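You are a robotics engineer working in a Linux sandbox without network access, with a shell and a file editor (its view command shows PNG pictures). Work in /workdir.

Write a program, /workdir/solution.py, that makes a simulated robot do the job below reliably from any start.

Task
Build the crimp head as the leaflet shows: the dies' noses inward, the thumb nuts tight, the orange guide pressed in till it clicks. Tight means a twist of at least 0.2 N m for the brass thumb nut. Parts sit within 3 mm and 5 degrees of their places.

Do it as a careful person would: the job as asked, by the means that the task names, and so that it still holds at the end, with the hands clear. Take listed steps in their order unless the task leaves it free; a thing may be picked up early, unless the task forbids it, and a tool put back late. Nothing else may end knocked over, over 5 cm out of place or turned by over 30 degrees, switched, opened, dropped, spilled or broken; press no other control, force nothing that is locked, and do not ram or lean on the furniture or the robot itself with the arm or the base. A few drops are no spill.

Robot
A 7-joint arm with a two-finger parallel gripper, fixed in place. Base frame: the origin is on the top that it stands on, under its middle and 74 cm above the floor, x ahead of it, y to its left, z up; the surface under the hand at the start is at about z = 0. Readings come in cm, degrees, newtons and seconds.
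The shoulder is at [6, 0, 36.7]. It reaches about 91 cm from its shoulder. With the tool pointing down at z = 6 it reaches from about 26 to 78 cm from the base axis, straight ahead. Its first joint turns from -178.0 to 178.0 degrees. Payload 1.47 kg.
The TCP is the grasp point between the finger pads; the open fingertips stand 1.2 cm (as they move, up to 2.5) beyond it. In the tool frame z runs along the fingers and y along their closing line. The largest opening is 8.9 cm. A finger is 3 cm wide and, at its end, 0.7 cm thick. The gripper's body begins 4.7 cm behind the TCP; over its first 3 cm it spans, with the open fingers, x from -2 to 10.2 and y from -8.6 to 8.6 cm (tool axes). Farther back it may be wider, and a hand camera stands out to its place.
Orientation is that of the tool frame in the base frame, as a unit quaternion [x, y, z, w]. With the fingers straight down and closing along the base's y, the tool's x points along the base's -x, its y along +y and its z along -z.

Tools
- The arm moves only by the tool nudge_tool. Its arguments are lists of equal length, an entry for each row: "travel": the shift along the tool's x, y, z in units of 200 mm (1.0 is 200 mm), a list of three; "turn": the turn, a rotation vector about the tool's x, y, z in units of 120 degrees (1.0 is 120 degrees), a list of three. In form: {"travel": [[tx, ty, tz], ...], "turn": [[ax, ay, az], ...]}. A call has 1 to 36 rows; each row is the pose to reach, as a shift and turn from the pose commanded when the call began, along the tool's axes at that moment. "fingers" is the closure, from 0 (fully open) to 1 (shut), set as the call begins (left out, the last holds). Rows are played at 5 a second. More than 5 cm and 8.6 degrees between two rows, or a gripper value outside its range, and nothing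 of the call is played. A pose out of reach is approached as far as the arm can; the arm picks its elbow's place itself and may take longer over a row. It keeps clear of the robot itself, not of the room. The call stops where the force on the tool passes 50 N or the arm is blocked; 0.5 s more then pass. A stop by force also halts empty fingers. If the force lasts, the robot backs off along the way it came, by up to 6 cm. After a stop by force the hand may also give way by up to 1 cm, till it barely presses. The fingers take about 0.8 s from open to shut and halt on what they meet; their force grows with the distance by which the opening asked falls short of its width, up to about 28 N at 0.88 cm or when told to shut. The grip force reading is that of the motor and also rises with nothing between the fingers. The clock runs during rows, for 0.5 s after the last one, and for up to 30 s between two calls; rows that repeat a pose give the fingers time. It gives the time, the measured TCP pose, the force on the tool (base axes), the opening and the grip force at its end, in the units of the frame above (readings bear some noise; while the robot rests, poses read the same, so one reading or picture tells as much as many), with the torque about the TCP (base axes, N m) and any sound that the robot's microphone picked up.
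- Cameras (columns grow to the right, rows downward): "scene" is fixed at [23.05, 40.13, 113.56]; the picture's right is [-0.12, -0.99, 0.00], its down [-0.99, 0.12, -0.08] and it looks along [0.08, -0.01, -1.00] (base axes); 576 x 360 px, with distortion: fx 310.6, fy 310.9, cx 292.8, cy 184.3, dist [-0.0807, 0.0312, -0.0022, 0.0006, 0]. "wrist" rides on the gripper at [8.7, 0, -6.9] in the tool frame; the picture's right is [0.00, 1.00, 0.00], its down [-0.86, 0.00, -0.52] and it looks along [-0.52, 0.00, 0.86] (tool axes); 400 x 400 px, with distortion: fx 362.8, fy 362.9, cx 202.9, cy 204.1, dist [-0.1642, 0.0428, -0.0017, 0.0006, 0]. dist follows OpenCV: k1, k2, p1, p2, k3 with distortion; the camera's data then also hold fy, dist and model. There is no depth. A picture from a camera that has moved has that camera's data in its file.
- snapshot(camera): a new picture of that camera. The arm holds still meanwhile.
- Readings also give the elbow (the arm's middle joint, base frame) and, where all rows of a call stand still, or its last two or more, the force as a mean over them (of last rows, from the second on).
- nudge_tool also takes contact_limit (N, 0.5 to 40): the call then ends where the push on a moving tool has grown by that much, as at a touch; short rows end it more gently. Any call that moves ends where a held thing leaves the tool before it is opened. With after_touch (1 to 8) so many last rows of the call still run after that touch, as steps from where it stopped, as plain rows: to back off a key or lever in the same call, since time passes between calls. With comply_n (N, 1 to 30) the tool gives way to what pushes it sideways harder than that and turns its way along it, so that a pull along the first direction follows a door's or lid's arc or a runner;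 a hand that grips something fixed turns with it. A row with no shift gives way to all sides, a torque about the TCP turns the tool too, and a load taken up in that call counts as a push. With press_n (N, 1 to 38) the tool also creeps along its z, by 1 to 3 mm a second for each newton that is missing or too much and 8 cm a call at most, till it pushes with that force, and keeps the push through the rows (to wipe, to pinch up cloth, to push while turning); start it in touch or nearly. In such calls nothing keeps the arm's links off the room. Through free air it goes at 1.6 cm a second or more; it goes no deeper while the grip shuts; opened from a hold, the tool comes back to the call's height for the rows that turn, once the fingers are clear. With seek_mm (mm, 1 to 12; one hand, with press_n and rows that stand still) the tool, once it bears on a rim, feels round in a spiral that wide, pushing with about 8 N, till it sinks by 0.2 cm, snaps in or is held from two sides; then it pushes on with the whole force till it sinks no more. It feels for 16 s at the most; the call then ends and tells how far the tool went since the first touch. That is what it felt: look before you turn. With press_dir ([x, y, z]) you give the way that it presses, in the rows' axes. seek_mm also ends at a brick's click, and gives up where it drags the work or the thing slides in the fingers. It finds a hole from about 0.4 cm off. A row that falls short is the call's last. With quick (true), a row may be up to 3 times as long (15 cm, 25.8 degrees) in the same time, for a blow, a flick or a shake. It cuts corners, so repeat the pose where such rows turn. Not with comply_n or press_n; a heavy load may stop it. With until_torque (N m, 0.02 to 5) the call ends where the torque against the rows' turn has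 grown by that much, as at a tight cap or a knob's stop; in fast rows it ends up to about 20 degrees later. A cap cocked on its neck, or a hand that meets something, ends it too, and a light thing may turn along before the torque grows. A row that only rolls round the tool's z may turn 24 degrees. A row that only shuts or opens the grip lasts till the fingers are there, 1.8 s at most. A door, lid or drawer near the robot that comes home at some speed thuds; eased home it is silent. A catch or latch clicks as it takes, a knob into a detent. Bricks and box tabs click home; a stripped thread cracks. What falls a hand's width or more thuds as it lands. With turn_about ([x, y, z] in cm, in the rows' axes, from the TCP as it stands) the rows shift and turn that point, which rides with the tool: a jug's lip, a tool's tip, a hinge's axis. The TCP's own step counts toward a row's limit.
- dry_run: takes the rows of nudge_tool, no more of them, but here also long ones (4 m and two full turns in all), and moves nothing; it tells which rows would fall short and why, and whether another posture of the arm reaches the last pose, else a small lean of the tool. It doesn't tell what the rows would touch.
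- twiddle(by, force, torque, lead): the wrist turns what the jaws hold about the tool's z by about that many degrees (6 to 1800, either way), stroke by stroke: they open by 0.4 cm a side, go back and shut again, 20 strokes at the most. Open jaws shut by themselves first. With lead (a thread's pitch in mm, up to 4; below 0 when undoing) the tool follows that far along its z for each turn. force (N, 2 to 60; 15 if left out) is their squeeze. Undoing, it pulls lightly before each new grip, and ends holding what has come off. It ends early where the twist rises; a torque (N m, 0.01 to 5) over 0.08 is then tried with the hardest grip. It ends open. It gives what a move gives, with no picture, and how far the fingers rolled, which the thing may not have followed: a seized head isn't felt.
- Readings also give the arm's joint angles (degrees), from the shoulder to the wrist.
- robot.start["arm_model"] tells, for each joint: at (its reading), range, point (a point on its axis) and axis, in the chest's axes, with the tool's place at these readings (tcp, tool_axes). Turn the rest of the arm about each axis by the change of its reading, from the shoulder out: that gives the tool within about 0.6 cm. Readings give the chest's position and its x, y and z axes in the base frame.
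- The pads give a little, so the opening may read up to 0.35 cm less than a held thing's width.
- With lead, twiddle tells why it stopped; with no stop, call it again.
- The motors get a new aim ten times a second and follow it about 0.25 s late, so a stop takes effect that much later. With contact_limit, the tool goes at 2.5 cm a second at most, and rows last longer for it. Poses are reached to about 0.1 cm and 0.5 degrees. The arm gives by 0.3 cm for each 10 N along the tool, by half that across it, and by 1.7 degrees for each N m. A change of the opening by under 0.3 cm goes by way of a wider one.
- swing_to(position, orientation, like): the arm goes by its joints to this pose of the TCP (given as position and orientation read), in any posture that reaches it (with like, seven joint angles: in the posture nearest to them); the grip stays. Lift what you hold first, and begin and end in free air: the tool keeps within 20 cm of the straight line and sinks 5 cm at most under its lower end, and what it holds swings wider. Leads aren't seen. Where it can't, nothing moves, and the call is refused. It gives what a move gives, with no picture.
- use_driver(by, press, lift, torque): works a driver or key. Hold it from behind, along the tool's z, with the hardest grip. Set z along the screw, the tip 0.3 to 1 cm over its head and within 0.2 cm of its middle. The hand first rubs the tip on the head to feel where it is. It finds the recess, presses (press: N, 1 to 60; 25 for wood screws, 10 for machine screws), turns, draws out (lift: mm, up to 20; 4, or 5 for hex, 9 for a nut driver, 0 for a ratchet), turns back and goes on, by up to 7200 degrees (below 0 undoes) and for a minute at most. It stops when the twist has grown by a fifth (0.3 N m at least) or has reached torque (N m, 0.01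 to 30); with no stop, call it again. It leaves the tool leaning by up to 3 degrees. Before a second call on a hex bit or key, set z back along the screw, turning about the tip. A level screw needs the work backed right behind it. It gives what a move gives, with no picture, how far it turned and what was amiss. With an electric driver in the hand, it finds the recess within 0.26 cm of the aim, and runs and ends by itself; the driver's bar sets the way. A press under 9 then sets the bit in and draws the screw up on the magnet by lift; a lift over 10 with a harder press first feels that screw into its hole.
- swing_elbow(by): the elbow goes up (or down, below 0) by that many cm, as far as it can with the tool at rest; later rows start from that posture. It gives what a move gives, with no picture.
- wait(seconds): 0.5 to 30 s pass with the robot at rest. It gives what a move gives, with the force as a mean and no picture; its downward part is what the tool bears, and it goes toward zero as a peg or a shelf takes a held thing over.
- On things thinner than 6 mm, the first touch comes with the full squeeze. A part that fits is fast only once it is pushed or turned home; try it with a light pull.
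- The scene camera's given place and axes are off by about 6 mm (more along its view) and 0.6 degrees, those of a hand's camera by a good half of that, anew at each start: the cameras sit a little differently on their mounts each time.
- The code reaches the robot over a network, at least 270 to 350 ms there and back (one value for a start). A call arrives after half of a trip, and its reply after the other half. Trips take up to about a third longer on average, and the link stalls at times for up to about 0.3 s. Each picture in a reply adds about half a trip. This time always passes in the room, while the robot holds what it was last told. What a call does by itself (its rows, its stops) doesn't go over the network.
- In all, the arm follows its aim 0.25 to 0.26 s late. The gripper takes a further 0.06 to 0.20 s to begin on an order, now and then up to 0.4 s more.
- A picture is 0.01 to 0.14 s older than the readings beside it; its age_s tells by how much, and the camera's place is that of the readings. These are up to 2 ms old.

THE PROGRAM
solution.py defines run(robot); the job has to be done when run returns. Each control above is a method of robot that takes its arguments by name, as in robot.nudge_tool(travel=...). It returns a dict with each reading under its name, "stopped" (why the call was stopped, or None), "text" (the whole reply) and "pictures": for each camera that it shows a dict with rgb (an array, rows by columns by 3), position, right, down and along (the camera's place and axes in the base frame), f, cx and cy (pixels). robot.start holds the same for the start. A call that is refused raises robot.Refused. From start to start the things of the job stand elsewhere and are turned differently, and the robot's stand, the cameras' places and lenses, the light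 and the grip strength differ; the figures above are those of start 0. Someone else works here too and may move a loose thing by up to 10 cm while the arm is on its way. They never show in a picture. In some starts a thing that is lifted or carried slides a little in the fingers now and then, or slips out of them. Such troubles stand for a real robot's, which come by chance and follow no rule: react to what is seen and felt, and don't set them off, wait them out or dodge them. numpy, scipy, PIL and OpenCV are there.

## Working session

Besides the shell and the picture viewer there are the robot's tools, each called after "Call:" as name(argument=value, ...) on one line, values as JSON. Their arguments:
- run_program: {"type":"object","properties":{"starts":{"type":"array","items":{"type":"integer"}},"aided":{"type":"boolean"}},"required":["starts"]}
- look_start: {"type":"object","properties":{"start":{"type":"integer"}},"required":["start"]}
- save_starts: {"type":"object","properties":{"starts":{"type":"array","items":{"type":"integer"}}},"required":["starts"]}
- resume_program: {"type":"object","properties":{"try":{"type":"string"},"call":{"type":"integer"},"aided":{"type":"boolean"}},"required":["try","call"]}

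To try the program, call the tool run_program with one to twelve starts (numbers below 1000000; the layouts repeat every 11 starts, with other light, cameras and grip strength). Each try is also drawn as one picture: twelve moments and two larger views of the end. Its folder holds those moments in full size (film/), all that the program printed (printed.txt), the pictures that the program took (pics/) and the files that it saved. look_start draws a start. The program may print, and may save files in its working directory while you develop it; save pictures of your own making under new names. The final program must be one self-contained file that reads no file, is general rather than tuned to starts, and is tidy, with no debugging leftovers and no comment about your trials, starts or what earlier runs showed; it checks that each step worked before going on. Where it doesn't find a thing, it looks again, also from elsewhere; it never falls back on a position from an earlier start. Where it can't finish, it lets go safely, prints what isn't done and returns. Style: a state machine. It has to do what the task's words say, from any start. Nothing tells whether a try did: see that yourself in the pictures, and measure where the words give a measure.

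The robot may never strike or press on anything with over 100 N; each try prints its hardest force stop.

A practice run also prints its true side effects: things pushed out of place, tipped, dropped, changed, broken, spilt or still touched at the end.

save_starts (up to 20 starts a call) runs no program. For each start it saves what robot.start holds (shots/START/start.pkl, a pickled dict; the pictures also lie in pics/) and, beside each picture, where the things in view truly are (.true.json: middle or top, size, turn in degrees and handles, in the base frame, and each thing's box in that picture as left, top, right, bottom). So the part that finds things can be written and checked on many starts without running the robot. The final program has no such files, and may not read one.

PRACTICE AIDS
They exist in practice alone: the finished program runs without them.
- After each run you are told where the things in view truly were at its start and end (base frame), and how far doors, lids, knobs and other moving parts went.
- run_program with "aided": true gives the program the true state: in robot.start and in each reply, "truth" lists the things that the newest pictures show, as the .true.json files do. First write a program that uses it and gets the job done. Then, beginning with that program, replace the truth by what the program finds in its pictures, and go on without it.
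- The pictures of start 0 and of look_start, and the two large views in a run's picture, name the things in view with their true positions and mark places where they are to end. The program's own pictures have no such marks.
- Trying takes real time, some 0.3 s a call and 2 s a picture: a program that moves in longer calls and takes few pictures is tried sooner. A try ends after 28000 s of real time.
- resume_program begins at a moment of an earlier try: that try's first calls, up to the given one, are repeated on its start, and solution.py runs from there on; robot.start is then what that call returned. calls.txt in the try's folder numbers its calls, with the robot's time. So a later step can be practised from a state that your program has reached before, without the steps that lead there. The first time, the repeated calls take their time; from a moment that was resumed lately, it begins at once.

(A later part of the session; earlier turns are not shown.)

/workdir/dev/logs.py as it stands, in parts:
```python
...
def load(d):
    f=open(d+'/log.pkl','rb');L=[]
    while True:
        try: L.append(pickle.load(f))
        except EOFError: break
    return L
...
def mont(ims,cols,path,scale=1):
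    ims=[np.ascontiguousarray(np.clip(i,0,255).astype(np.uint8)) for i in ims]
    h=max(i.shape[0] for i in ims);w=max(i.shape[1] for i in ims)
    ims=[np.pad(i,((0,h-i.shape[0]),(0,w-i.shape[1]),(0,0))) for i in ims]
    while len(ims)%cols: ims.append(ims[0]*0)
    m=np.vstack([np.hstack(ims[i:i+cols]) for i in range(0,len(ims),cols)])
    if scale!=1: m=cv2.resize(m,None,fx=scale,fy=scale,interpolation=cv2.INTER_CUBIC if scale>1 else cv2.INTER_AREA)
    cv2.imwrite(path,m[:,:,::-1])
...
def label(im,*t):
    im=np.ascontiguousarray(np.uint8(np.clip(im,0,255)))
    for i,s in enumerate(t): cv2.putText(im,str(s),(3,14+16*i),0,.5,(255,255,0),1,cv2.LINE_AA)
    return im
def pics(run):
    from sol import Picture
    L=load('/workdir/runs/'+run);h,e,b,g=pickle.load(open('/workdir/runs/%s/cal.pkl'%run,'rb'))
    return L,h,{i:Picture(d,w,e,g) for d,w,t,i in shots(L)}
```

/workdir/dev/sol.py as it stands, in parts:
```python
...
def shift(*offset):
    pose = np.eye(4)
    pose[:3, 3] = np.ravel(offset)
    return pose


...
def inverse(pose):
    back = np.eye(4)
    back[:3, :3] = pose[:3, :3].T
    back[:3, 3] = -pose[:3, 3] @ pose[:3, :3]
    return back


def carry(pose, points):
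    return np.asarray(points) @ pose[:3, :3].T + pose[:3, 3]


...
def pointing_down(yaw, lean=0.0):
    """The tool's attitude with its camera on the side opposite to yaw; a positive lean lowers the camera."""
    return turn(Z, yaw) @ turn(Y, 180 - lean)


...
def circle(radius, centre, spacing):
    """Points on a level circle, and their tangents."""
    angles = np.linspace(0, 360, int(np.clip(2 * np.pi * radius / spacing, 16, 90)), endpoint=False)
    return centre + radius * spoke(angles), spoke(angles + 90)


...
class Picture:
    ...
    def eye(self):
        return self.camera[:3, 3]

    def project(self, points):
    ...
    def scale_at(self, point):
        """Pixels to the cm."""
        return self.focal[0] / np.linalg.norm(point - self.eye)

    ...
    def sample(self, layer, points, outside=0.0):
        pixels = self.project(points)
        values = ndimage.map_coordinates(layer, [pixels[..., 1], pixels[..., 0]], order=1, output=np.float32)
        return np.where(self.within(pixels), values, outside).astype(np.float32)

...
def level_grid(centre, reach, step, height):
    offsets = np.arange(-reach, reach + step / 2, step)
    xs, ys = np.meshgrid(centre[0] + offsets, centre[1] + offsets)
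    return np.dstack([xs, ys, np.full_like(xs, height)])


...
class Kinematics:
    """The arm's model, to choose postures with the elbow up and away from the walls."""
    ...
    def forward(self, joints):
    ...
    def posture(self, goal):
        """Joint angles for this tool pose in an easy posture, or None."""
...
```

View /workdir/view/a.png

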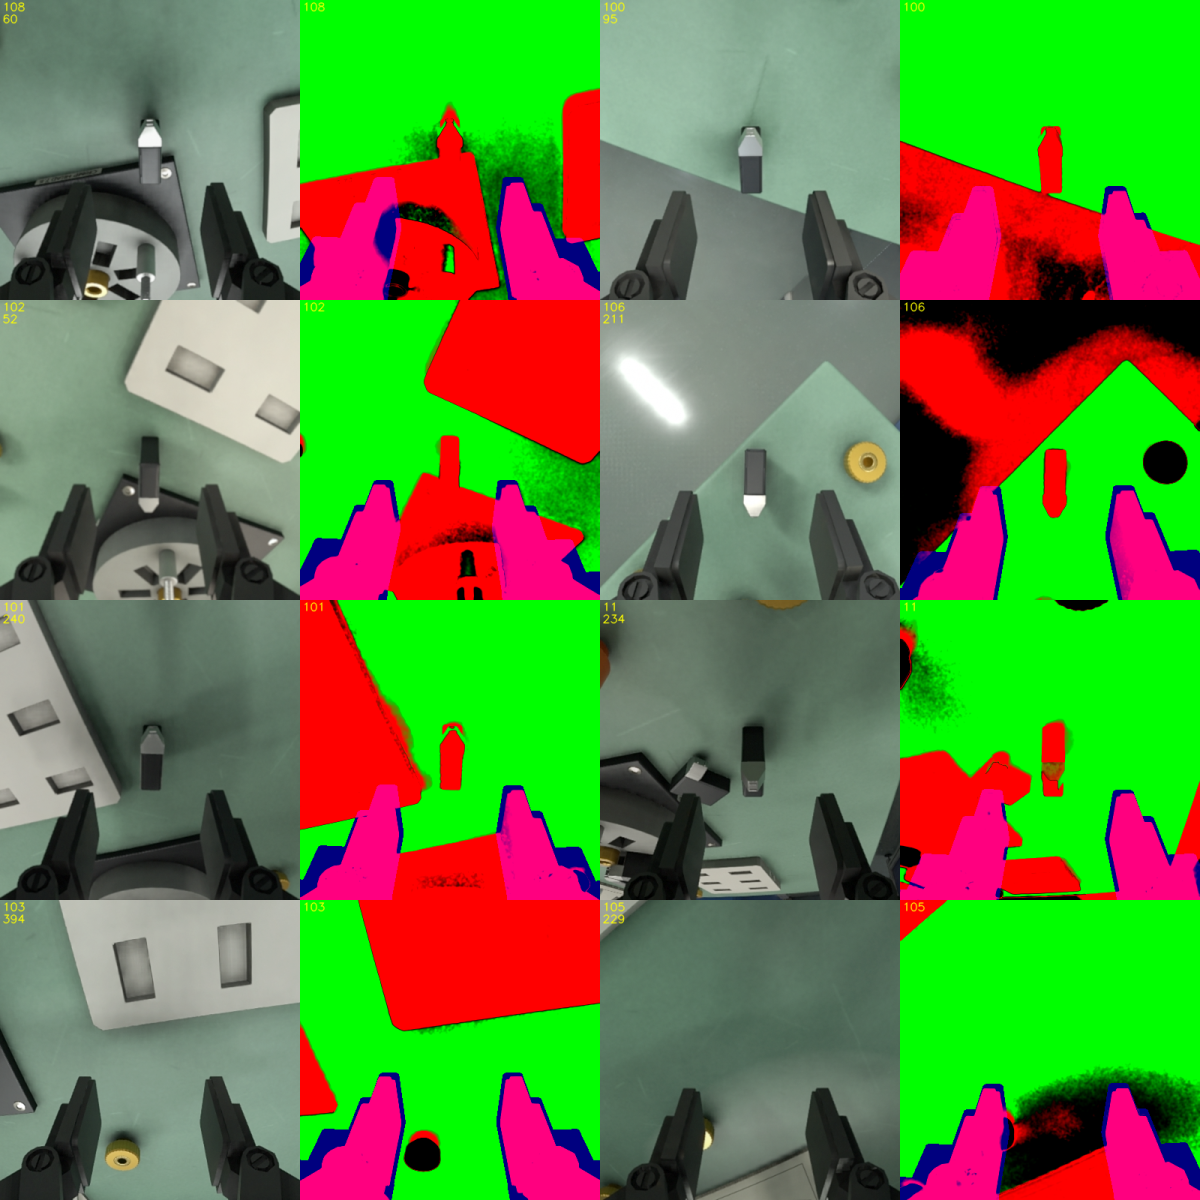

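```bash
cd /workdir/dev; cat > t6.py <<'E'
from logs import *
from sol import *
import glob
for run in sorted(glob.glob('../runs/01[24]_start*')):
    try: L=load(run);h=pickle.load(open(run+'/cal.pkl','rb'))[0]
    except Exception as e: continue
    for i,(n,k,r) in enumerate(L):
        if 'left the tool' in (r.get('stopped') or ''):
            p=np.array(r['position']); 
            seen={}
            for n2,k2,r2 in L[i+1:i+16]:
                if n2=='snapshot':
                    for t in r2.get('truth',[]):
                        c=np.array(t.get('centre',[0,0,0]))
                        if np.linalg.norm(c[:2]-p[:2])<12 and t['size'][0]<5 and np.linalg.norm(c[:2]-h[:2,3])>0: seen[tuple(c)]=(t['name'],t['tilt'],t['foot_top_z'],np.round(carry(inverse(h),c),1).tolist())
            print(run[-12:],i,'tool',np.round(carry(inverse(h),p),1),r.get('heard'),[v for v in seen.values() if not(v[2][0]==2.2 and v[1]==0)])
E
python t6.py | cut -c1-330
```

```text
/012_start11 329 tool [-8.   5.8 12.1] None [('brass thumb nut', 0, [6.3, 7.9], [-4.5, 2.6, 7.1]), ('orange sleeve guide', 90, [-0.4, 2.6], [-11.4, 8.1, 1.1])]
014_start101 221 tool [ 8.5 -1.6  9.5] None [('crimp die', 0, [0.0, 3.4], [17.3, -5.3, 1.6])]
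014_start103 150 tool [ -3.1 -11.2   8.7] None [('crimp die', 0, [0.0, 3.4], [-2.6, -13.1, 1.7])]
014_start103 195 tool [ 12.1 -10.6   8.9] None [('crimp die', 90, [0.0, 1.2], [15.2, -9.7, 0.6]), ('brass thumb nut', 0, [0.0, 1.6], [15.9, -4.6, 0.8])]
014_start103 547 tool [14.2 -9.   7.1] None [('brass thumb nut', 90, [-0.4, 3.0], [15.5, -10.4, 1.3])]
014_start106 173 tool [ 8.9 -6.1  8.8] None [('crimp die', 0, [0.0, 3.4], [13.7, -7.5, 1.7]), ('orange sleeve guide', 0, [0.0, 2.4], [12.3, -2.0, 1.2])]
014_start107 37 tool [ 4.7  6.2 10.6] None [('brass nest bush', 90, [-0.3, 2.3], [8.2, 13.4, 1.0]), ('crimp die', 0, [0.0, 3.4], [-0.5, 14.4, 1.7]), ('brass thumb nut', 0, [0.0, 1.6], [6.1, 16.7, 0.8])]
014_start109 101 tool [-2.7 11.6  8.8] None [('crimp die', 90, [0.0, 1.2], [-1.7, 14.8, 0.6]), ('brass thumb nut', 0, [0.0, 1.6], [7.4, 13.6, 0.8]), ('brass thumb nut', 0, [0.0, 1.6], [-11.4, 16.2, 0.8]), ('orange sleeve guide', 0, [0.0, 2.4], [-1.0, 9.3, 1.2])]
/014_start11 107 tool [-0.1  6.6  8.9] None [('crimp die', 0, [0.0, 3.4], [-3.3, 17.3, 1.7]), ('crimp die', 90, [0.0, 1.2], [-4.1, 10.4, 0.6])]
/014_start11 131 tool [-2.9  8.   9.1] None [('crimp die', 90, [0.0, 3.7], [-6.2, 14.3, 1.8]), ('crimp die', 90, [0.0, 1.2], [-4.1, 10.4, 0.6]), ('orange sleeve guide', 0, [0.0, 2.4], [-14.3, 9.2, 1.2])]
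```

```bash
cd /workdir/runs; sed -n '/^ 36[6-9] /,/^ 378 /p' 014_start105/notes.txt | cut -c1-260 | head -30; cd ../dev; python - <<'E'
from logs import *
L=load('../runs/014_start105')
for i in list(range(326,331))+list(range(369,375)):
    n,k,r=L[i]; print(i,n,{a:b for a,b in k.items() if a not in('travel','turn')},len(k.get('turn',[])),np.round(np.array(k['turn'][-1])*120) if 'turn' in k else '',r.get('position'),r.get('joint angles'),r.get('stopped'))
E
```

```text
 366  852.6 turned 0.54 [-0.24  0.   -0.53]
 367  854.2 pulled 0.54 [5.3, -1.3, -9.5] [5.7, -1.13, -8.89]
 367  854.2 STATE TIGHTEN
 371  926.8     posture twiddle [61.3, 13.5, -47.3, 153.6, 32.6, 19.6, 176.5]
 371  926.8 twiddled 0.45 0.21 1180.00 7 
 372  929.5     nudge_tool [40.01, 4.74, 9.55] 3.84 [-0.1, 0.5, 0.1] out of reach, approached as far as the arm can: row 5 (row 5: joint 7 at its end (1 is at the shoulder)
 372  929.5     posture nudge_tool [99.1, 72.8, -82.4, 147.6, 87.4, 71.4, 175.3]
 373  931.3     nudge_tool [40.0, 4.72, 9.54] 3.84 [0.9, 0.2, -0.5] out of reach, approached as far as the arm can: row 1 (row 1: joint 7 at its end (1 is at the shoulder)
 373  931.3     posture nudge_tool [99.9, 79.0, -83.5, 147.6, 90.0, 77.2, 175.2]
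 373  931.3 TROUBLE Blocked('the tool fell short')
 373  931.3 STATE RECOVER
 374  932.9     nudge_tool [40.05, 4.86, 11.13] 3.84 [0.5, -0.1, 0.0] out of reach, approached as far as the arm can: row 4 (row 4: joint 7 at its end (1 is at the shoulder)
 374  932.9     posture nudge_tool [101.4, 90.4, -88.3, 147.8, 92.1, 89.2, 175.4]
 374  932.9 STATE LOOK_AGAIN
 375  934.8     posture nudge_tool [96.8, 84.5, -117.1, 139.6, 65.9, 102.4, 175.1]
 376  936.4     posture nudge_tool [96.8, 84.4, -117.1, 139.5, 65.8, 102.4, 175.0]
 387  956.6   seen (2.1s) thumb nut[42.8 -7.2] t0 m0.77; gone ['thumb nut']
 387  956.6 STATE CHOOSE
 387  956.6 STATE APPROACH
 387  956.6 pick <thumb nut m0.77 at [42.81 -7.21  0.78] tilt0 roll-105 lean0>0 w2.5 c2.5 seat10>
 392  977.3   seen (1.3s) thumb nut[42.8 -7.2] t0 m0.79; gone []
 392  977.3 pick <thumb nut m0.79 at [42.81 -7.17  0.78] tilt0 roll-105 lean0>0 w2.5 c2.5 seat10>
 392  977.3 STATE GRASP
 397  986.0 grip 0.65 [0.01 0.01 0.05] 2.55
 397  986.0 STATE BRING
 399  989.2 slid 0.66 0.70 [-0.07 -0.    0.1 ] 2.97
 399  989.2 STATE INSERT
 400  991.1     nudge_tool [39.95, 4.84, 11.05] 2.55 [0.5, -0.5, -0.1] stopped in row 2: touch
 400  991.1 over 1.78 [ 0.03 -0.02 -1.78]
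 401  994.4 pressed 1.78 [ 0.03 -0.02 -1.78] 0.24
326 nudge_tool {} 2 [-0.  0. -0.] [35.46, 12.76, 9.98] [16.3, 4.7, 6.6, 159.5, -1.8, 15.6, -78.9] None
327 nudge_tool {} 2 [ 0. -0.  0.] [35.54, 12.53, 9.86] [16.4, 5.1, 6.1, 159.1, -2.7, 16.1, -78.0] None
328 twiddle {'by': 1800, 'lead': 1.0, 'torque': 0.35} 0  [35.54, 12.6, 9.47] [33.6, 6.2, -9.5, 159.1, 5.7, 15.0, 155.9] None
329 nudge_tool {} 33 [  0.  -0. 119.] [35.48, 12.61, 9.62] [3.0, 5.9, 18.5, 159.2, -7.6, 15.3, -74.9] None
330 twiddle {'by': 1800, 'lead': 1.0, 'torque': 0.35} 0  [35.5, 12.57, 9.29] [21.0, 6.5, 1.9, 159.0, 0.2, 14.9, 74.6] the twist at the wrist rose to the torque asked for
369 nudge_tool {} 23 [   0.   -0. -168.] [39.99, 4.9, 10.22] [5.0, 7.2, 2.9, 155.0, -1.2, 17.9, -79.6] None
370 nudge_tool {} 2 [ 0. -0.  0.] [39.95, 4.82, 9.96] [5.1, 7.7, 2.7, 155.1, -1.2, 17.3, -79.0] None
371 twiddle {'by': 1800, 'lead': 1.0, 'torque': 0.35} 0  [40.0, 4.78, 9.7] [61.3, 13.5, -47.3, 153.6, 32.6, 19.6, 176.5] None
372 nudge_tool {} 11 [ 1. -0. 79.] [40.01, 4.74, 9.55] [99.1, 72.8, -82.4, 147.6, 87.4, 71.4, 175.3] None
373 nudge_tool {} 7 [ 0. -0. 50.] [40.0, 4.72, 9.54] [99.9, 79.0, -83.5, 147.6, 90.0, 77.2, 175.2] None
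374 nudge_tool {'contact_limit': 15} 6 [0. 0. 0.] [40.05, 4.86, 11.13] [101.4, 90.4, -88.3, 147.8, 92.1, 89.2, 175.4] None
```

```bash
cd /workdir/dev; python - <<'E'
from logs import *
import glob
for run in sorted(glob.glob('../runs/0[01]*_start*')):
    try: L=load(run)
    except Exception as e: continue
    j=None;t=0
    for i,(n,k,r) in enumerate(L):
        if n=='twiddle' and 'joint angles' in r and (k['by']>130 or '014' in run): print(run[8:],i,list(k.values()),np.int32(j)[[2,4,6]],np.int32(r['joint angles'])[[2,4,6]],r.get('fingers rolled'),r.get('strokes'),round(r['time']-t),(r['stopped'] or '')[-20:])
        j=r.get('joint angles',j);t=r.get('time',t)
L=load('../runs/014_start105');print(L[371][2]['text'][:900])
E
```

```text
009_start22 246 [1440, 1, 0.3] [ 8 -7  3] [-2  1 17] 200.0 2 22 grip shut on nothing
009_start22 248 [1440, 1, 0.3] [-2  1 17] [-2  1 17] 0.0 0 3 ut, and hold nothing
009_start22 276 [1440, 1, 0.3] [-2  1  5] [-6  4 12] 370.0 3 32 grip shut on nothing
009_start22 278 [1440, 1, 0.3] [-6  4 12] [-6  4 12] 0.0 0 3 ut, and hold nothing
009_start22 305 [1440, 1, 0.3] [-10   4 -10] [-53  38 175] 1110.0 7 64 
009_start22 307 [1440, 1, 0.3] [-53  38 175] [-50  39 174] 900.0 6 61 
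011_start22 7 [1800, 1, 0.35] [ 8 -7  5] [-38  34 175] 1100.0 7 64 
011_start22 9 [1800, 1, 0.35] [-38  34 175] [-36  34 175] 900.0 6 61 
011_start22 11 [1800, 1, 0.35] [-36  34 175] [-12  13 102] 419.0 8 69 
011_start22 13 [1800, 1, 0.35] [-12  13 102] [-14  13 107] 1.0 2 13 the torque asked for
012_start11 237 [1800, 1, 0.35] [-9  7 -5] [-36  34 175] 1100.0 7 63 
012_start11 238 [1800, 1, 0.35] [-36  34 175] [-36  34 175] 900.0 6 60 
012_start11 239 [1800, 1, 0.35] [-36  34 175] [-13  13  82] 69.0 3 26 p, at about 0.29 N m
012_start11 240 [1800, 1, 0.35] [-13  13  82] [-46  45 175] 650.0 8 66 
012_start11 241 [1800, 1, 0.35] [-46  45 175] [ 12  -8 -47] 507.0 9 78 the torque asked for
012_start11 269 [1800, 1, 0.35] [ 1 -1  1] [-45  32 176] 1100.0 7 64 
012_start11 270 [1800, 1, 0.35] [-45  32 176] [-37  27 147] 866.0 7 68 the torque asked for
012_start11 313 [1800, 1, 0.35] [1 0 0] [-44  33 176] 1100.0 7 63 
012_start11 314 [1800, 1, 0.35] [-44  33 176] [-41  35 175] 900.0 6 60 
012_start11 315 [1800, 1, 0.35] [-41  35 175] [  4  -2 -22] 366.0 8 75 the torque asked for
012_start22 261 [1800, 1, 0.35] [-9  6 -4] [-36  34 175] 1100.0 7 64 
012_start22 262 [1800, 1, 0.35] [-36  34 175] [-37  35 175] 900.0 6 60 
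012_start22 263 [1800, 1, 0.35] [-37  35 175] [ 1  0 28] 415.0 8 78 
012_start22 264 [1800, 1, 0.35] [ 1  0 28] [-5  5 61] 29.0 2 14 the torque asked for
012_start22 326 [1800, 1, 0.35] [11 -6  4] [ -8   7 154] 1060.0 7 62 
012_start22 327 [1800, 1, 0.35] [ -8   7 154] [-42  32 176] 940.0 6 60 
012_start22 328 [1800, 1, 0.35] [-42  32 176] [ 1  0 22] 298.0 7 66 
012_start22 329 [1800, 1, 0.35] [ 1  0 22] [ 1  0 27] 1.0 2 12 the torque asked for
012_start22 355 [1800, 1, 0.35] [0 0 0] [-43  33 176] 1100.0 7 64 
012_start22 356 [1800, 1, 0.35] [-43  33 176] [-41  34 176] 900.0 6 60 
012_start22 357 [1800, 1, 0.35] [-41  34 176] [-8  7 30] 1.0 2 21 the torque asked for
013_start22 2 [780, 1, 0.35] [-36  34 175] [-10  12  71] 780.0 6 60 
014_start103 373 [1800, 1.0, 0.35] [ 10  -6 -74] [-40  33 175] 1180.0 7 64 
014_start103 621 [1800, 1.0, 0.35] [ 13 -12 -71] [-36  34 175] 1180.0 7 63 
014_start105 328 [1800, 1.0, 0.35] [  6  -2 -78] [ -9   5 155] 1140.0 7 63 
014_start105 330 [1800, 1.0, 0.35] [ 18  -7 -74] [ 1  0 74] 874.0 7 60 the torque asked for
014_start105 332 [120, 0, 0.35] [ 21  -9 -73] [ 5 -1 45] 120.0 3 18 
014_start105 338 [120, 0, 0.35] [ 21  -9 -73] [ 9 -4 18] 120.0 3 18 
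014_start105 342 [120, 0, 0.35] [ 21  -9 -73] [ 5 -2 47] 120.0 3 18 
014_start105 344 [120, 0, 0.35] [ 21  -9 -73] [ 15  -6 -36] 38.0 2 14 the torque asked for
014_start105 371 [1800, 1.0, 0.35] [  2  -1 -79] [-47  32 176] 1180.0 7 64 
time: 926.8
position: [40.0, 4.78, 9.7]
orientation: [0.11, 0.994, 0.006, 0.002]
wrist_force: [0.3, -0.5, -0.8]
mean force: [0.24, 0.15, -0.02]
torque: [-0.07, 0.05, 0.02]
width: 3.84
finger_force: 0.1
joint angles: [61.3, 13.5, -47.3, 153.6, 32.6, 19.6, 176.5]
elbow: [14.08, 7.07, 64.14]
chest position: [-0.01, -0.01, 36.72]
chest axes: [[1.0, 0.0, 0.0], [0.0, 1.0, 0.0], [0.0, 0.0, 1.0]]
fingers rolled: 1180.0
strokes: 7
```

```bash
cd /workdir/dev; cat > t7.py <<'E'
from logs import *
from sol import *
ims=[]
for run in (11,100,101,102,103,104,105,106,107,108,109):
    L,h,P=pics('014_start%d'%run)
    ks=[k for k in P if 12<k<28][:7]
    g=level_grid((42,10),45,0.3,0)[::-1]
    acc=np.zeros(g.shape);w=np.zeros(g.shape[:2])+1e-9
    for k in ks:
        p=P[k];px=p.project(g)
        wt=np.exp(-np.sum((px-[200,170])**2,-1)/2500.)*p.sample(np.float32(~p.fingers),g)+0
        wt=wt.astype(float)
        c=np.dstack([p.sample(p.rgb[...,i],g) for i in range(3)])
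        acc+=c*wt[...,None];w+=wt
    im=255*(acc/w[...,None]/255)**.8
    im=np.ascontiguousarray(np.uint8(im))
    cv2.circle(im,(int((6+3)/.3),int((55-0)/.3)),5,(255,0,0),-1)
    ims.append(label(im,run))
mont(ims,4,'/workdir/view/a.png')
E
python t7.py
```

```text
(no output)
```

View /workdir/view/a.png

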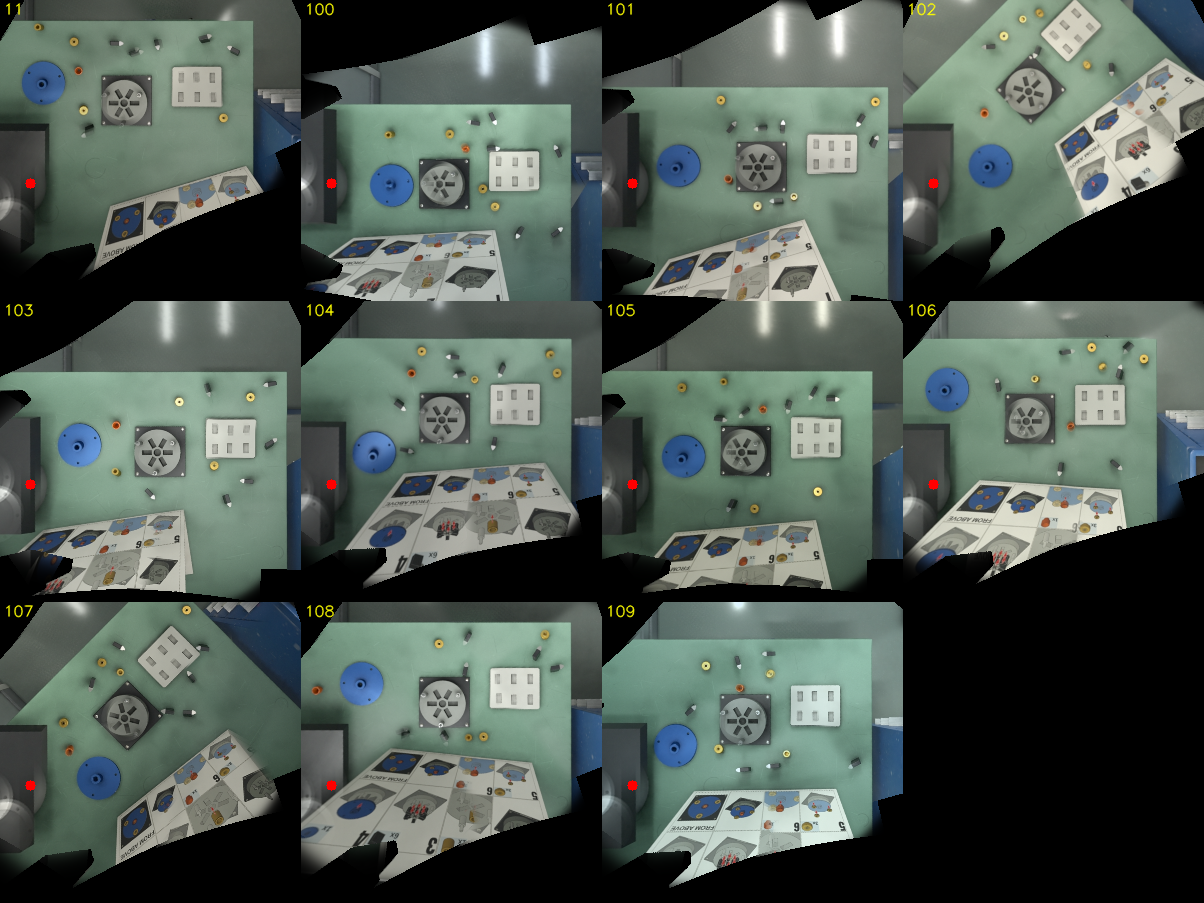

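```bash
cd /workdir/dev; cat > t8.py <<'E'
from logs import *
from sol import *
L,h,P=pics('014_start107')
ims=[]
for c,p in P.items():
    if not 37<c<195: continue
    for t in L[c][2].get('truth',[]):
        if 'bush' in t['name']:
            pt=np.array(t['centre']);q=p.project(pt);half=int(2.2*p.scale_at(pt));z=150/(2*half)
            im=cv2.warpAffine(np.uint8(255*(p.rgb/255)**.7),np.c_[z*np.eye(2),75-z*q],(150,150),flags=cv2.INTER_CUBIC)
            ims.append(label(im,c,'%s t%d y%d'%(np.int32(pt[:2]),t['tilt'],t['yaw'])))
mont(ims,8,'/workdir/view/a.png')
E
python t8.py; sed -n '/^ 111 /,/^ 124 /p' ../runs/014_start107/notes.txt | cut -c1-200
```

```text
 111  258.1   seen (1.1s) bush[38.9 47. ] t90 m0.92; gone []
 111  258.1 pick <bush m0.92 at [38.88 46.97  0.96] tilt90 roll89 lean20>-69 w2.0 c6.1 bench>
 111  258.1 STATE GRASP
 116  267.2 grip 0.60 [-0.1  -0.    0.02] 1.96
 116  267.2 STATE SET_DOWN
 116  267.2 park [47.02 10.49  2.2 ]
 120  280.3 slid 0.84 0.87 [-0.03  0.    0.02] 0.46
 121  284.0     nudge_tool [47.21, 10.77, 3.79] 1.96 [-0.2, 0.3, -0.5] the forearm leant on something, up to 51 N | hardest press of base, trunk or arm so far: 51 N | stopped in row 8: the arm was blo
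 121  284.0 down 1.60
 121  284.0 STATE SET_DOWN
 121  284.0 park [49.01 10.51  2.2 ]
 122  289.0     nudge_tool [47.21, 10.98, 19.78] 1.96 [-0.9, 0.3, -0.4] the forearm leant on something, up to 8 N | hardest press of base, trunk or arm so far: 51 N
 122  289.0     posture nudge_tool [-57.3, 91.6, 64.8, 163.0, -5.5, -90.6, -83.0]
 123  291.9     swing_to [49.16, 10.55, 20.01] 1.96 [0.2, 0.2, -1.0] hardest press of base, trunk or arm so far: 51 N
 124  294.7     nudge_tool [48.9, 10.57, 6.51] 1.96 [0.7, -0.2, -0.2] hardest press of base, trunk or arm so far: 51 N
```

View /workdir/view/a.png

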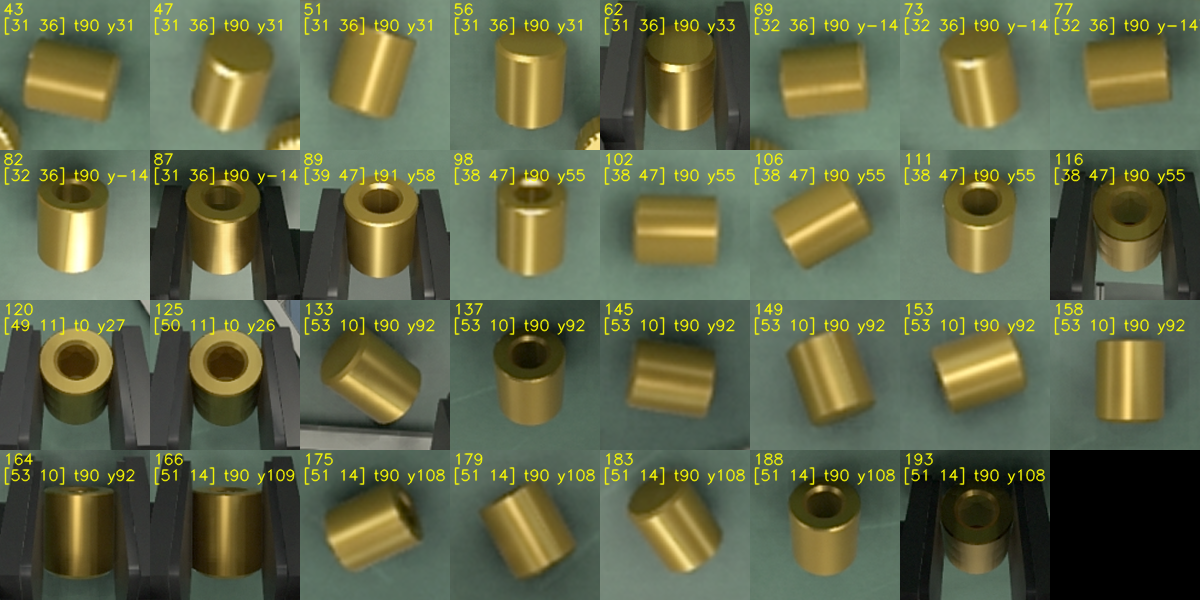

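```bash
cd /workdir/dev; python - <<'E'
from logs import *
from sol import *
np.set_printoptions(precision=1,suppress=True,linewidth=200)
L=load('../runs/014_start107');m=L[0][2]['arm_model'];print(m['range'])
K=Kinematics(L[0][2])
for i in range(117,129):
    n,k,r=L[i]
    if 'joint angles' in r: print(i,n,np.array(k.get('like',[])),r['position'],r['joint angles'],r['elbow'],(r['stopped'] or '')[:60])
print(K.forward(np.array(L[121][2]['joint angles']))[1])
L=load('../runs/014_start103')
for i in range(292,304):
    n,k,r=L[i]
    if 'joint angles' in r: print(i,n,np.array(k.get('like',[])),r['position'],r['joint angles'],r['elbow'],(r['stopped'] or '')[:60])
for r in (40,45,50,55,60,65,70,75,80):
    print(r,[K.posture(shift(6+r,0,z)@pointing_down(180,lean)) for z,lean in((2.5,-70),(2.5,-60),(10,-70))])
E
grep -l leant ../runs/014*/notes.txt; grep -h leant ../runs/014_start103/notes.txt | cut -c1-200
```

```text
[[-175.0, 175.0], [-116.0, 118.0], [-175.0, 175.0], [-3.0, 181.0], [-175.0, 175.0], [-95.0, 178.0], [-175.0, 175.0]]
117 nudge_tool [] [40.26, 46.35, 19.56] [46.3, 31.1, 0.7, 97.6, 23.5, 56.8, 68.2] [19.77, 14.31, 59.19] 
118 swing_to [ 14.4  39.8   0.  163.2   0.  -93.    0. ] [47.17, 10.55, 19.96] [15.3, 39.8, -0.6, 162.9, 0.5, -92.7, 0.6] [27.98, 5.79, 55.71] 
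119 nudge_tool [] [47.37, 10.64, 6.55] [-55.5, 103.2, 42.3, 147.0, -28.7, -84.3, -79.8] [24.68, -20.81, 26.17] 
121 nudge_tool [] [47.21, 10.77, 3.79] [-54.6, 106.3, 38.2, 141.9, -34.4, -83.2, -76.5] [24.52, -19.94, 24.65] stopped in row 8: the arm was blocked (forearm on something 
122 nudge_tool [] [47.21, 10.98, 19.78] [-57.3, 91.6, 64.8, 163.0, -5.5, -90.6, -83.0] [25.88, -21.8, 33.79] 
123 swing_to [ 13.8  39.    0.  160.3   0.  -89.3   0. ] [49.16, 10.55, 20.01] [13.4, 38.9, 0.4, 160.1, 0.2, -89.1, -0.2] [27.95, 5.17, 56.06] 
124 nudge_tool [] [48.9, 10.57, 6.51] [55.7, 82.5, -31.0, 141.9, 18.6, -94.5, 45.5] [25.0, 22.87, 36.2] 
126 nudge_tool [] [49.28, 10.19, 3.82] [53.9, 86.9, -29.1, 136.8, 20.6, -94.1, 44.4] [25.57, 22.25, 33.56] stopped in row 8: the arm was blocked (hand on something out
127 nudge_tool [] [49.27, 10.26, 3.85] [54.0, 86.8, -29.0, 136.8, 20.7, -94.0, 44.4] [25.45, 22.34, 33.69] 
128 nudge_tool [] [46.03, 9.67, 8.89] [70.9, 89.1, -38.1, 150.9, 24.2, -93.4, 62.9] [18.76, 26.64, 33.23] 
[[  6.   -0.   36.7]
 [  6.   -0.   36.7]
 [ 22.3 -22.9  28.5]
 [ 24.3 -20.1  24.5]
 [ 22.2  11.9  10.2]
 [ 22.2  11.9  10.2]
 [ 33.5   7.2   8.6]]
292 nudge_tool [] [59.83, 0.61, 2.99] [10.6, 41.5, -9.6, 117.1, -44.8, 13.4, -85.1] [29.01, 3.63, 55.24] 
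294 nudge_tool [] [59.63, 0.62, 20.02] [2.4, 16.3, 2.1, 122.4, -31.2, 33.0, -102.6] [19.34, 0.55, 63.23] 
296 nudge_tool [] [59.71, 0.71, 23.08] [1.9, 13.0, 3.2, 121.5, -28.6, 36.8, -105.4] [17.68, 0.8, 63.86] 
297 swing_to [ -3.   42.9   0.1 131.1  -0.2 -64.1  -0. ] [66.57, -2.96, 19.99] [-2.8, 42.8, -0.2, 131.5, -0.3, -64.3, 0.3] [29.77, -1.13, 54.53] 
298 nudge_tool [] [66.56, -3.0, 6.39] [-2.9, 68.9, -0.1, 114.6, -0.3, -73.5, 0.2] [35.21, -1.55, 42.24] 
300 nudge_tool [] [66.66, -3.0, 2.93] [-2.8, 75.5, -0.1, 108.7, -0.2, -74.1, 0.1] [35.68, -1.35, 38.96] stopped in row 8: the arm was blocked; the commanded pose is
301 nudge_tool [] [66.66, -2.98, 2.94] [-2.8, 75.5, -0.1, 108.7, -0.2, -74.1, 0.1] [35.68, -1.35, 38.96] 
302 nudge_tool [] [63.37, -2.76, 7.87] [-2.7, 65.3, -0.1, 122.8, -0.1, -78.1, 0.1] [34.92, -1.61, 44.37] 
303 nudge_tool [] [63.38, -2.83, 27.7] [-2.8, 25.0, -0.2, 143.3, -0.3, -58.2, 0.2] [23.23, -1.0, 60.97] 
40 [array([   0. ,   82.5,    0. ,  136.4,    0. , -109. ,    0. ]), array([  0. ,  73.2,   0. , 144.3,   0. , -97.6,   0. ]), array([   0. ,   67.4,   -0. ,  150.4,    0. , -107.8,    0. ])]
45 [array([   0. ,   78.7,    0. ,  131.5,    0. , -100.2,    0. ]), array([  0. ,  69.4,   0. , 138.9,   0. , -88.4,   0. ]), array([  0. ,  63.4,  -0. , 144.8,   0. , -98.2,   0. ])]
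50 [array([  0. ,  76.4,   0. , 125.4,   0. , -91.8,   0. ]), array([  0. ,  67.4,   0. , 132.3,   0. , -79.7,   0. ]), array([  0. ,  61.3,  -0. , 138. ,   0. , -89.3,   0. ])]
55 [array([  0. ,  75.6,   0. , 117.9,   0. , -83.5,   0. ]), array([  0. ,  66.9,   0. , 124.5,   0. , -71.4,   0. ]), array([  0. ,  60.8,  -0. , 130.2,   0. , -81. ,   0. ])]
60 [array([  0. ,  76.1,   0. , 109.2,   0. , -75.4,   0. ]), array([  0. ,  67.8,   0. , 115.6,   0. , -63.4,   0. ]), array([  0. ,  61.8,  -0. , 121.3,   0. , -73.1,   0. ])]
65 [array([  0. ,  78.1,   0. ,  99.1,   0. , -67.1,   0. ]), array([  0. ,  70.1,   0. , 105.3,   0. , -55.4,   0. ]), array([  0. ,  64.1,  -0. , 111.1,   0. , -65.2,   0. ])]
70 [array([  0. ,  81.6,   0. ,  86.9,   0. , -58.4,   0. ]), array([  0. ,  73.7,   0. ,  93.4,   0. , -47. ,   0. ]), array([  0. ,  67.7,  -0. ,  99.6,   0. , -57.2,   0. ])]
75 [array([  0. ,  87.2,   0. ,  71.5,   0. , -48.7,   0. ]), array([  0. ,  79.1,   0. ,  78.8,   0. , -37.9,   0. ]), array([  0. ,  72.7,  -0. ,  85.9,   0. , -48.7,   0. ])]
80 [array([  0. ,  97.8,   0. ,  47.4,   0. , -35.2,   0. ]), array([  0. ,  87.9,  -0. ,  58.7,   0. , -26.5,   0. ]), array([  0. ,  80.2,  -0. ,  68.4,   0. , -38.6,   0. ])]
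../runs/014_start103/notes.txt
../runs/014_start107/notes.txt
 300  569.3     nudge_tool [66.66, -3.0, 2.93] 3.64 [-0.3, -0.4, -0.7] the wrist leant on something, up to 16 N | stopped in row 8: the arm was blocked
 654 1451.6     nudge_tool [67.25, -4.84, 2.77] 2.53 [-0.2, 0.3, -0.6] the forearm leant on something, up to 10 N
 655 1453.7     nudge_tool [67.22, -4.82, 2.59] 2.53 [0.1, 0.2, -0.2] the forearm leant on something, up to 57 N | hardest press of base, trunk or arm so far: 56 N | stopped in row 7: the arm was bloc
 656 1454.9     nudge_tool [67.23, -4.82, 2.6] 3.97 [-0.1, 0.6, 0.0] the forearm leant on something, up to 8 N | hardest press of base, trunk or arm so far: 56 N
```

```bash
cd /workdir/dev; python - <<'E'
from logs import *
from sol import *
np.set_printoptions(precision=1,suppress=True,linewidth=200)
L=load('../runs/014_start103')
K=Kinematics(L[0][2])
for i in (300,655):
    pose,pts,ax=K.forward(np.array(L[i][2]['joint angles']));print(pose[:3,3]);print(np.c_[pts,ax][3:])
pose,pts,ax=K.forward(np.array([0,30,0,120,0,30,0.]));print(pose[:3,3],pose[:3,2]);print(np.c_[pts,ax])
for lean in(-55,-65):
  for roll in (0,30,60,90,120,150):
    out=[]
    for r in (30,40,50,60,70):
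        j=K.posture(shift(6+r,0,2.5)@pointing_down(180-roll,lean))
        out.append('None' if j is None else '%s z%.0f'%(np.int32(j)[[1,2,4,5,6]],K.forward(j)[1][5,2]))
    print(lean,roll,*out,sep=' | ')
E
```

```text
[66.5 -3.   2.9]
[[35.5 -1.5 38.9  0.   1.  -0. ]
 [40.7 -1.8  4.2 -0.1  0.  -1. ]
 [40.7 -1.8  4.2  0.   1.  -0. ]
 [52.4 -2.3  8.   0.9 -0.  -0.3]]
[67.1 -4.8  2.5]
[[35.5 -2.1 38.3  0.1  1.  -0. ]
 [41.4 -2.8  3.7 -0.1 -0.  -1. ]
 [41.4 -2.8  3.7  0.1  1.  -0. ]
 [53.  -3.7  7.6  0.9 -0.1 -0.3]]
[56.5  0.   9. ] [ 0. -0. -1.]
[[ 5.9  0.  36.7  0.   0.   1. ]
 [ 5.9  0.  36.7  0.   1.   0. ]
 [20.5  0.  62.1  0.5 -0.   0.9]
 [25.1  0.  59.4  0.   1.   0. ]
 [48.9  0.  33.7  0.5 -0.  -0.9]
 [48.9  0.  33.7  0.   1.   0. ]
 [56.5  0.  24.   0.  -0.  -1. ]]
-55 | 0 | [  81    0    0 -111    0] z10 | [ 67   0   0 -90   0] z10 | [ 62   0   0 -72   0] z10 | [ 63   0   0 -56   0] z10 | [ 70   0   0 -40   0] z10
-55 | 30 | [ 70   0  53 -77  44] z12 | [ 63   0  47 -71  24] z11 | [ 62  -1  47 -60   9] z11 | [ 66   0  53 -49  -7] z10 | [ 79  -5  76 -35 -35] z12
-55 | 60 | None | None | [ 46   0 -90  52 160] z23 | [ 55   0 -85  51 146] z22 | [ 70   0 -76  53 129] z21
-55 | 90 | None | None | [ 54   0 -56  66 152] z22 | [ 69   0 -54  74 139] z21 | None
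-55 | 120 | None | [ 53   0 -34  75 162] z23 | [ 67   0 -34  87 152] z22 | None | None
-55 | 150 | None | None | None | None | None
-65 | 0 | [  90    0    0 -122    0] z6 | [  77    0    0 -103    0] z6 | [ 71   0   0 -85   0] z6 | [ 71   0   0 -69   0] z6 | [ 77   0   0 -52   0] z6
-65 | 30 | [ 79   1  64 -82  46] z8 | [ 72   0  52 -81  25] z7 | [ 70  -1  49 -71  11] z6 | [ 74  -1  51 -60  -3] z6 | [ 85  -1  63 -48 -26] z7
-65 | 60 | None | None | None | [ 60   0 -89  62 151] z19 | [ 74   0 -83  61 135] z18
-65 | 90 | None | None | [ 61   0 -58  77 154] z19 | [ 77   0 -58  84 139] z18 | None
-65 | 120 | None | [ 61   0 -35  87 162] z20 | [ 78   0 -37 100 150] z19 | None | None
-65 | 150 | None | None | None | None | None
```

```bash
cd /workdir; ls runs/014_start103 runs/014_start103/film | head -40; python - <<'E'
import json
d=json.load(open('/workdir/shots/11/pics/000_scene.true.json')) if __import__('os').path.exists('/workdir/shots/11/pics/000_scene.true.json') else None
import glob
print(glob.glob('/workdir/shots/1*/pics/*true*')[:3])
for f in glob.glob('/workdir/shots/1/pics/*scene*true*')+glob.glob('/workdir/shots/5/pics/*scene*true*'):
    d=json.load(open(f)); 
    for t in (d if isinstance(d,list) else d.get('things',[])):
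        if t['size'][0]>5: print({k:v for k,v in t.items() if k!='box'})
E
```

```text
runs/014_start103:
cal.pkl
calls.txt
film
film.png
log.pkl
notes.txt
pics
printed.txt
solution.py

runs/014_start103/film:
00_0s.png
01_36s.png
02_97s.png
03_141s.png
04_225s.png
05_318s.png
06_493s.png
07_679s.png
08_888s.png
09_1037s.png
10_1294s.png
11_1481s.png
['/workdir/shots/17/pics/000_wrist.true.json', '/workdir/shots/17/pics/000_scene.true.json', '/workdir/shots/11/pics/000_wrist.true.json']
{'name': 'blue head cover', 'centre': [24.3, -0.4, 1.1], 'size': [12.8, 12.8, 2.2], 'yaw': 166.0, 'tilt': 0, 'foot_top_z': [0.0, 2.2]}
{'name': 'leaflet', 'centre': [34.6, -24.6, 13.3], 'size': [42.0, 19.3, 26.5], 'yaw': -177.0, 'tilt': 0, 'foot_top_z': [0.0, 26.5]}
{'name': 'blue head cover', 'centre': [19.0, 9.7, 1.1], 'size': [12.8, 12.8, 2.2], 'yaw': -179.0, 'tilt': 0, 'foot_top_z': [0.0, 2.2]}
{'name': 'leaflet', 'centre': [49.7, -4.5, 13.3], 'size': [42.0, 19.3, 26.5], 'yaw': -175.0, 'tilt': 0, 'foot_top_z': [0.0, 26.5]}
```

```bash
cd /workdir/dev; cat t3.py; python t3.py 014_start105 2>&1 | cut -c1-220 | head -30; python - <<'E'
from logs import *
L=load('../runs/014_start105')
for i in range(322,347):
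    n,k,r=L[i]
    print(i,n,r.get('position'),r.get('width'),r.get('wrist_force'),r.get('torque'),[(t['centre'],t['yaw']) for t in r.get('truth',[]) if 'nut' in t['name'] and t['centre'][2]>5])
E
```

```text
import sys;sys.path.insert(0,'dev')
from logs import *
for d in sys.argv[1:]:
    L=load('runs/'+d);print(d)
    for i,(n,k,r) in enumerate(L):
        if n=='twiddle' or (i+1<len(L) and L[i+1][0]=='twiddle'):
            t=[(x['centre'],x['yaw'],x['tilt']) for x in r.get('truth',[]) if 'nut' in x['name'] and np.linalg.norm(np.subtract(x['centre'],r['position']))<4]
            print(i,n,r['time'],r['position'],r['width'],r.get('fingers rolled'),r.get('strokes'),r['stopped'],t)
Traceback (most recent call last):
  File "/workdir/dev/t3.py", line 4, in <module>
    L=load('runs/'+d);print(d)
  File "/workdir/dev/logs.py", line 4, in load
    f=open(d+'/log.pkl','rb');L=[]
FileNotFoundError: [Errno 2] No such file or directory: 'runs/014_start105/log.pkl'
322 nudge_tool [35.5, 12.55, 9.61] 3.41 [0.1, 0.1, 0.2] [0.0, 0.0, 0.03] [([35.5, 12.6, 7.7], 25.0)]
323 nudge_tool [35.51, 12.65, 10.21] 3.41 [0.2, 0.3, -0.2] [0.01, 0.02, 0.0] [([35.5, 12.6, 7.7], 25.0)]
324 nudge_tool [35.43, 12.59, 9.98] 3.41 [0.4, -1.1, 0.6] [0.0, 0.02, -0.02] [([35.5, 12.6, 7.7], 25.0)]
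325 nudge_tool [35.45, 12.57, 9.89] 3.41 [0.1, 0.2, -0.2] [-0.01, 0.03, 0.04] [([35.5, 12.6, 7.7], 25.0)]
326 nudge_tool [35.46, 12.76, 9.98] 3.41 [0.5, 0.1, 1.5] [0.03, 0.01, 0.0] [([35.5, 12.6, 7.7], 25.0)]
327 nudge_tool [35.54, 12.53, 9.86] 3.41 [0.0, -0.7, 0.1] [0.0, 0.04, 0.04] [([35.5, 12.6, 7.7], 25.0)]
328 twiddle [35.54, 12.6, 9.47] 3.8 [-0.5, -0.4, 1.0] [0.01, 0.01, -0.02] [([35.5, 12.6, 7.3], -33.0)]
329 nudge_tool [35.48, 12.61, 9.62] 3.8 [-0.8, 0.3, -0.2] [0.01, 0.0, -0.01] [([35.5, 12.6, 7.3], -33.0)]
330 twiddle [35.5, 12.57, 9.29] 3.84 [-0.1, -0.4, 0.0] [0.0, 0.02, -0.03] [([35.5, 12.6, 7.1], 178.0)]
331 nudge_tool [35.47, 12.66, 9.43] 3.84 [-0.2, -0.3, 0.1] [0.04, -0.01, 0.0] [([35.5, 12.6, 7.1], 178.0)]
332 twiddle [35.55, 12.59, 9.4] 3.81 [0.4, -0.7, -0.3] [-0.01, -0.02, 0.05] [([35.5, 12.6, 7.1], 176.0)]
333 nudge_tool [35.48, 12.65, 9.51] 3.81 [-0.6, -0.6, 0.3] [0.01, 0.02, -0.02] [([35.5, 12.6, 7.1], 176.0)]
334 nudge_tool [35.53, 12.64, 9.31] 3.81 [0.7, -0.5, 0.7] [0.01, 0.0, -0.01] [([35.5, 12.6, 7.1], 176.0)]
335 nudge_tool [35.45, 12.56, 9.45] 3.81 [0.4, 0.8, 0.3] [0.01, -0.03, -0.05] [([35.5, 12.6, 7.1], 176.0)]
336 nudge_tool [35.53, 12.62, 9.42] 3.81 [-0.3, 0.2, 0.1] [0.04, -0.01, 0.0] [([35.5, 12.6, 7.1], 176.0)]
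337 nudge_tool [35.5, 12.65, 9.52] 3.81 [0.0, 0.5, 0.1] [0.0, -0.01, -0.02] [([35.5, 12.6, 7.1], 176.0)]
338 twiddle [35.54, 12.62, 9.43] 3.81 [0.0, 0.3, 0.8] [0.0, 0.0, 0.01] [([35.5, 12.6, 7.1], 175.0)]
339 nudge_tool [35.43, 12.64, 9.46] 3.81 [0.3, -0.1, 0.7] [-0.03, 0.01, 0.01] [([35.5, 12.6, 7.1], 175.0)]
340 nudge_tool [35.54, 12.57, 9.4] 3.81 [0.4, 1.1, 0.0] [0.01, 0.0, 0.03] [([35.5, 12.6, 7.1], 175.0)]
341 nudge_tool [35.47, 12.62, 9.43] 3.81 [0.3, -0.8, 0.3] [0.01, 0.02, 0.01] [([35.5, 12.6, 7.1], 175.0)]
342 twiddle [35.48, 12.59, 9.38] 3.81 [-0.8, -0.6, 0.4] [0.02, -0.03, 0.01] [([35.5, 12.6, 7.1], 174.0)]
343 nudge_tool [35.5, 12.64, 9.43] 3.81 [0.0, -1.3, 0.1] [0.0, -0.03, 0.02] [([35.5, 12.6, 7.1], 174.0)]
344 twiddle [35.53, 12.66, 9.37] 3.82 [-0.1, -0.5, -0.7] [0.0, -0.01, -0.01] [([35.5, 12.6, 7.1], 174.0)]
345 nudge_tool [35.49, 12.76, 13.02] 3.82 [-0.9, -0.8, -0.4] [0.02, 0.01, 0.01] [([35.5, 12.6, 7.1], 174.0)]
346 nudge_tool [35.5, 12.76, 12.99] 6.52 [0.0, -0.7, -0.1] [0.02, 0.02, -0.02] [([35.5, 12.6, 7.1], 174.0)]
```

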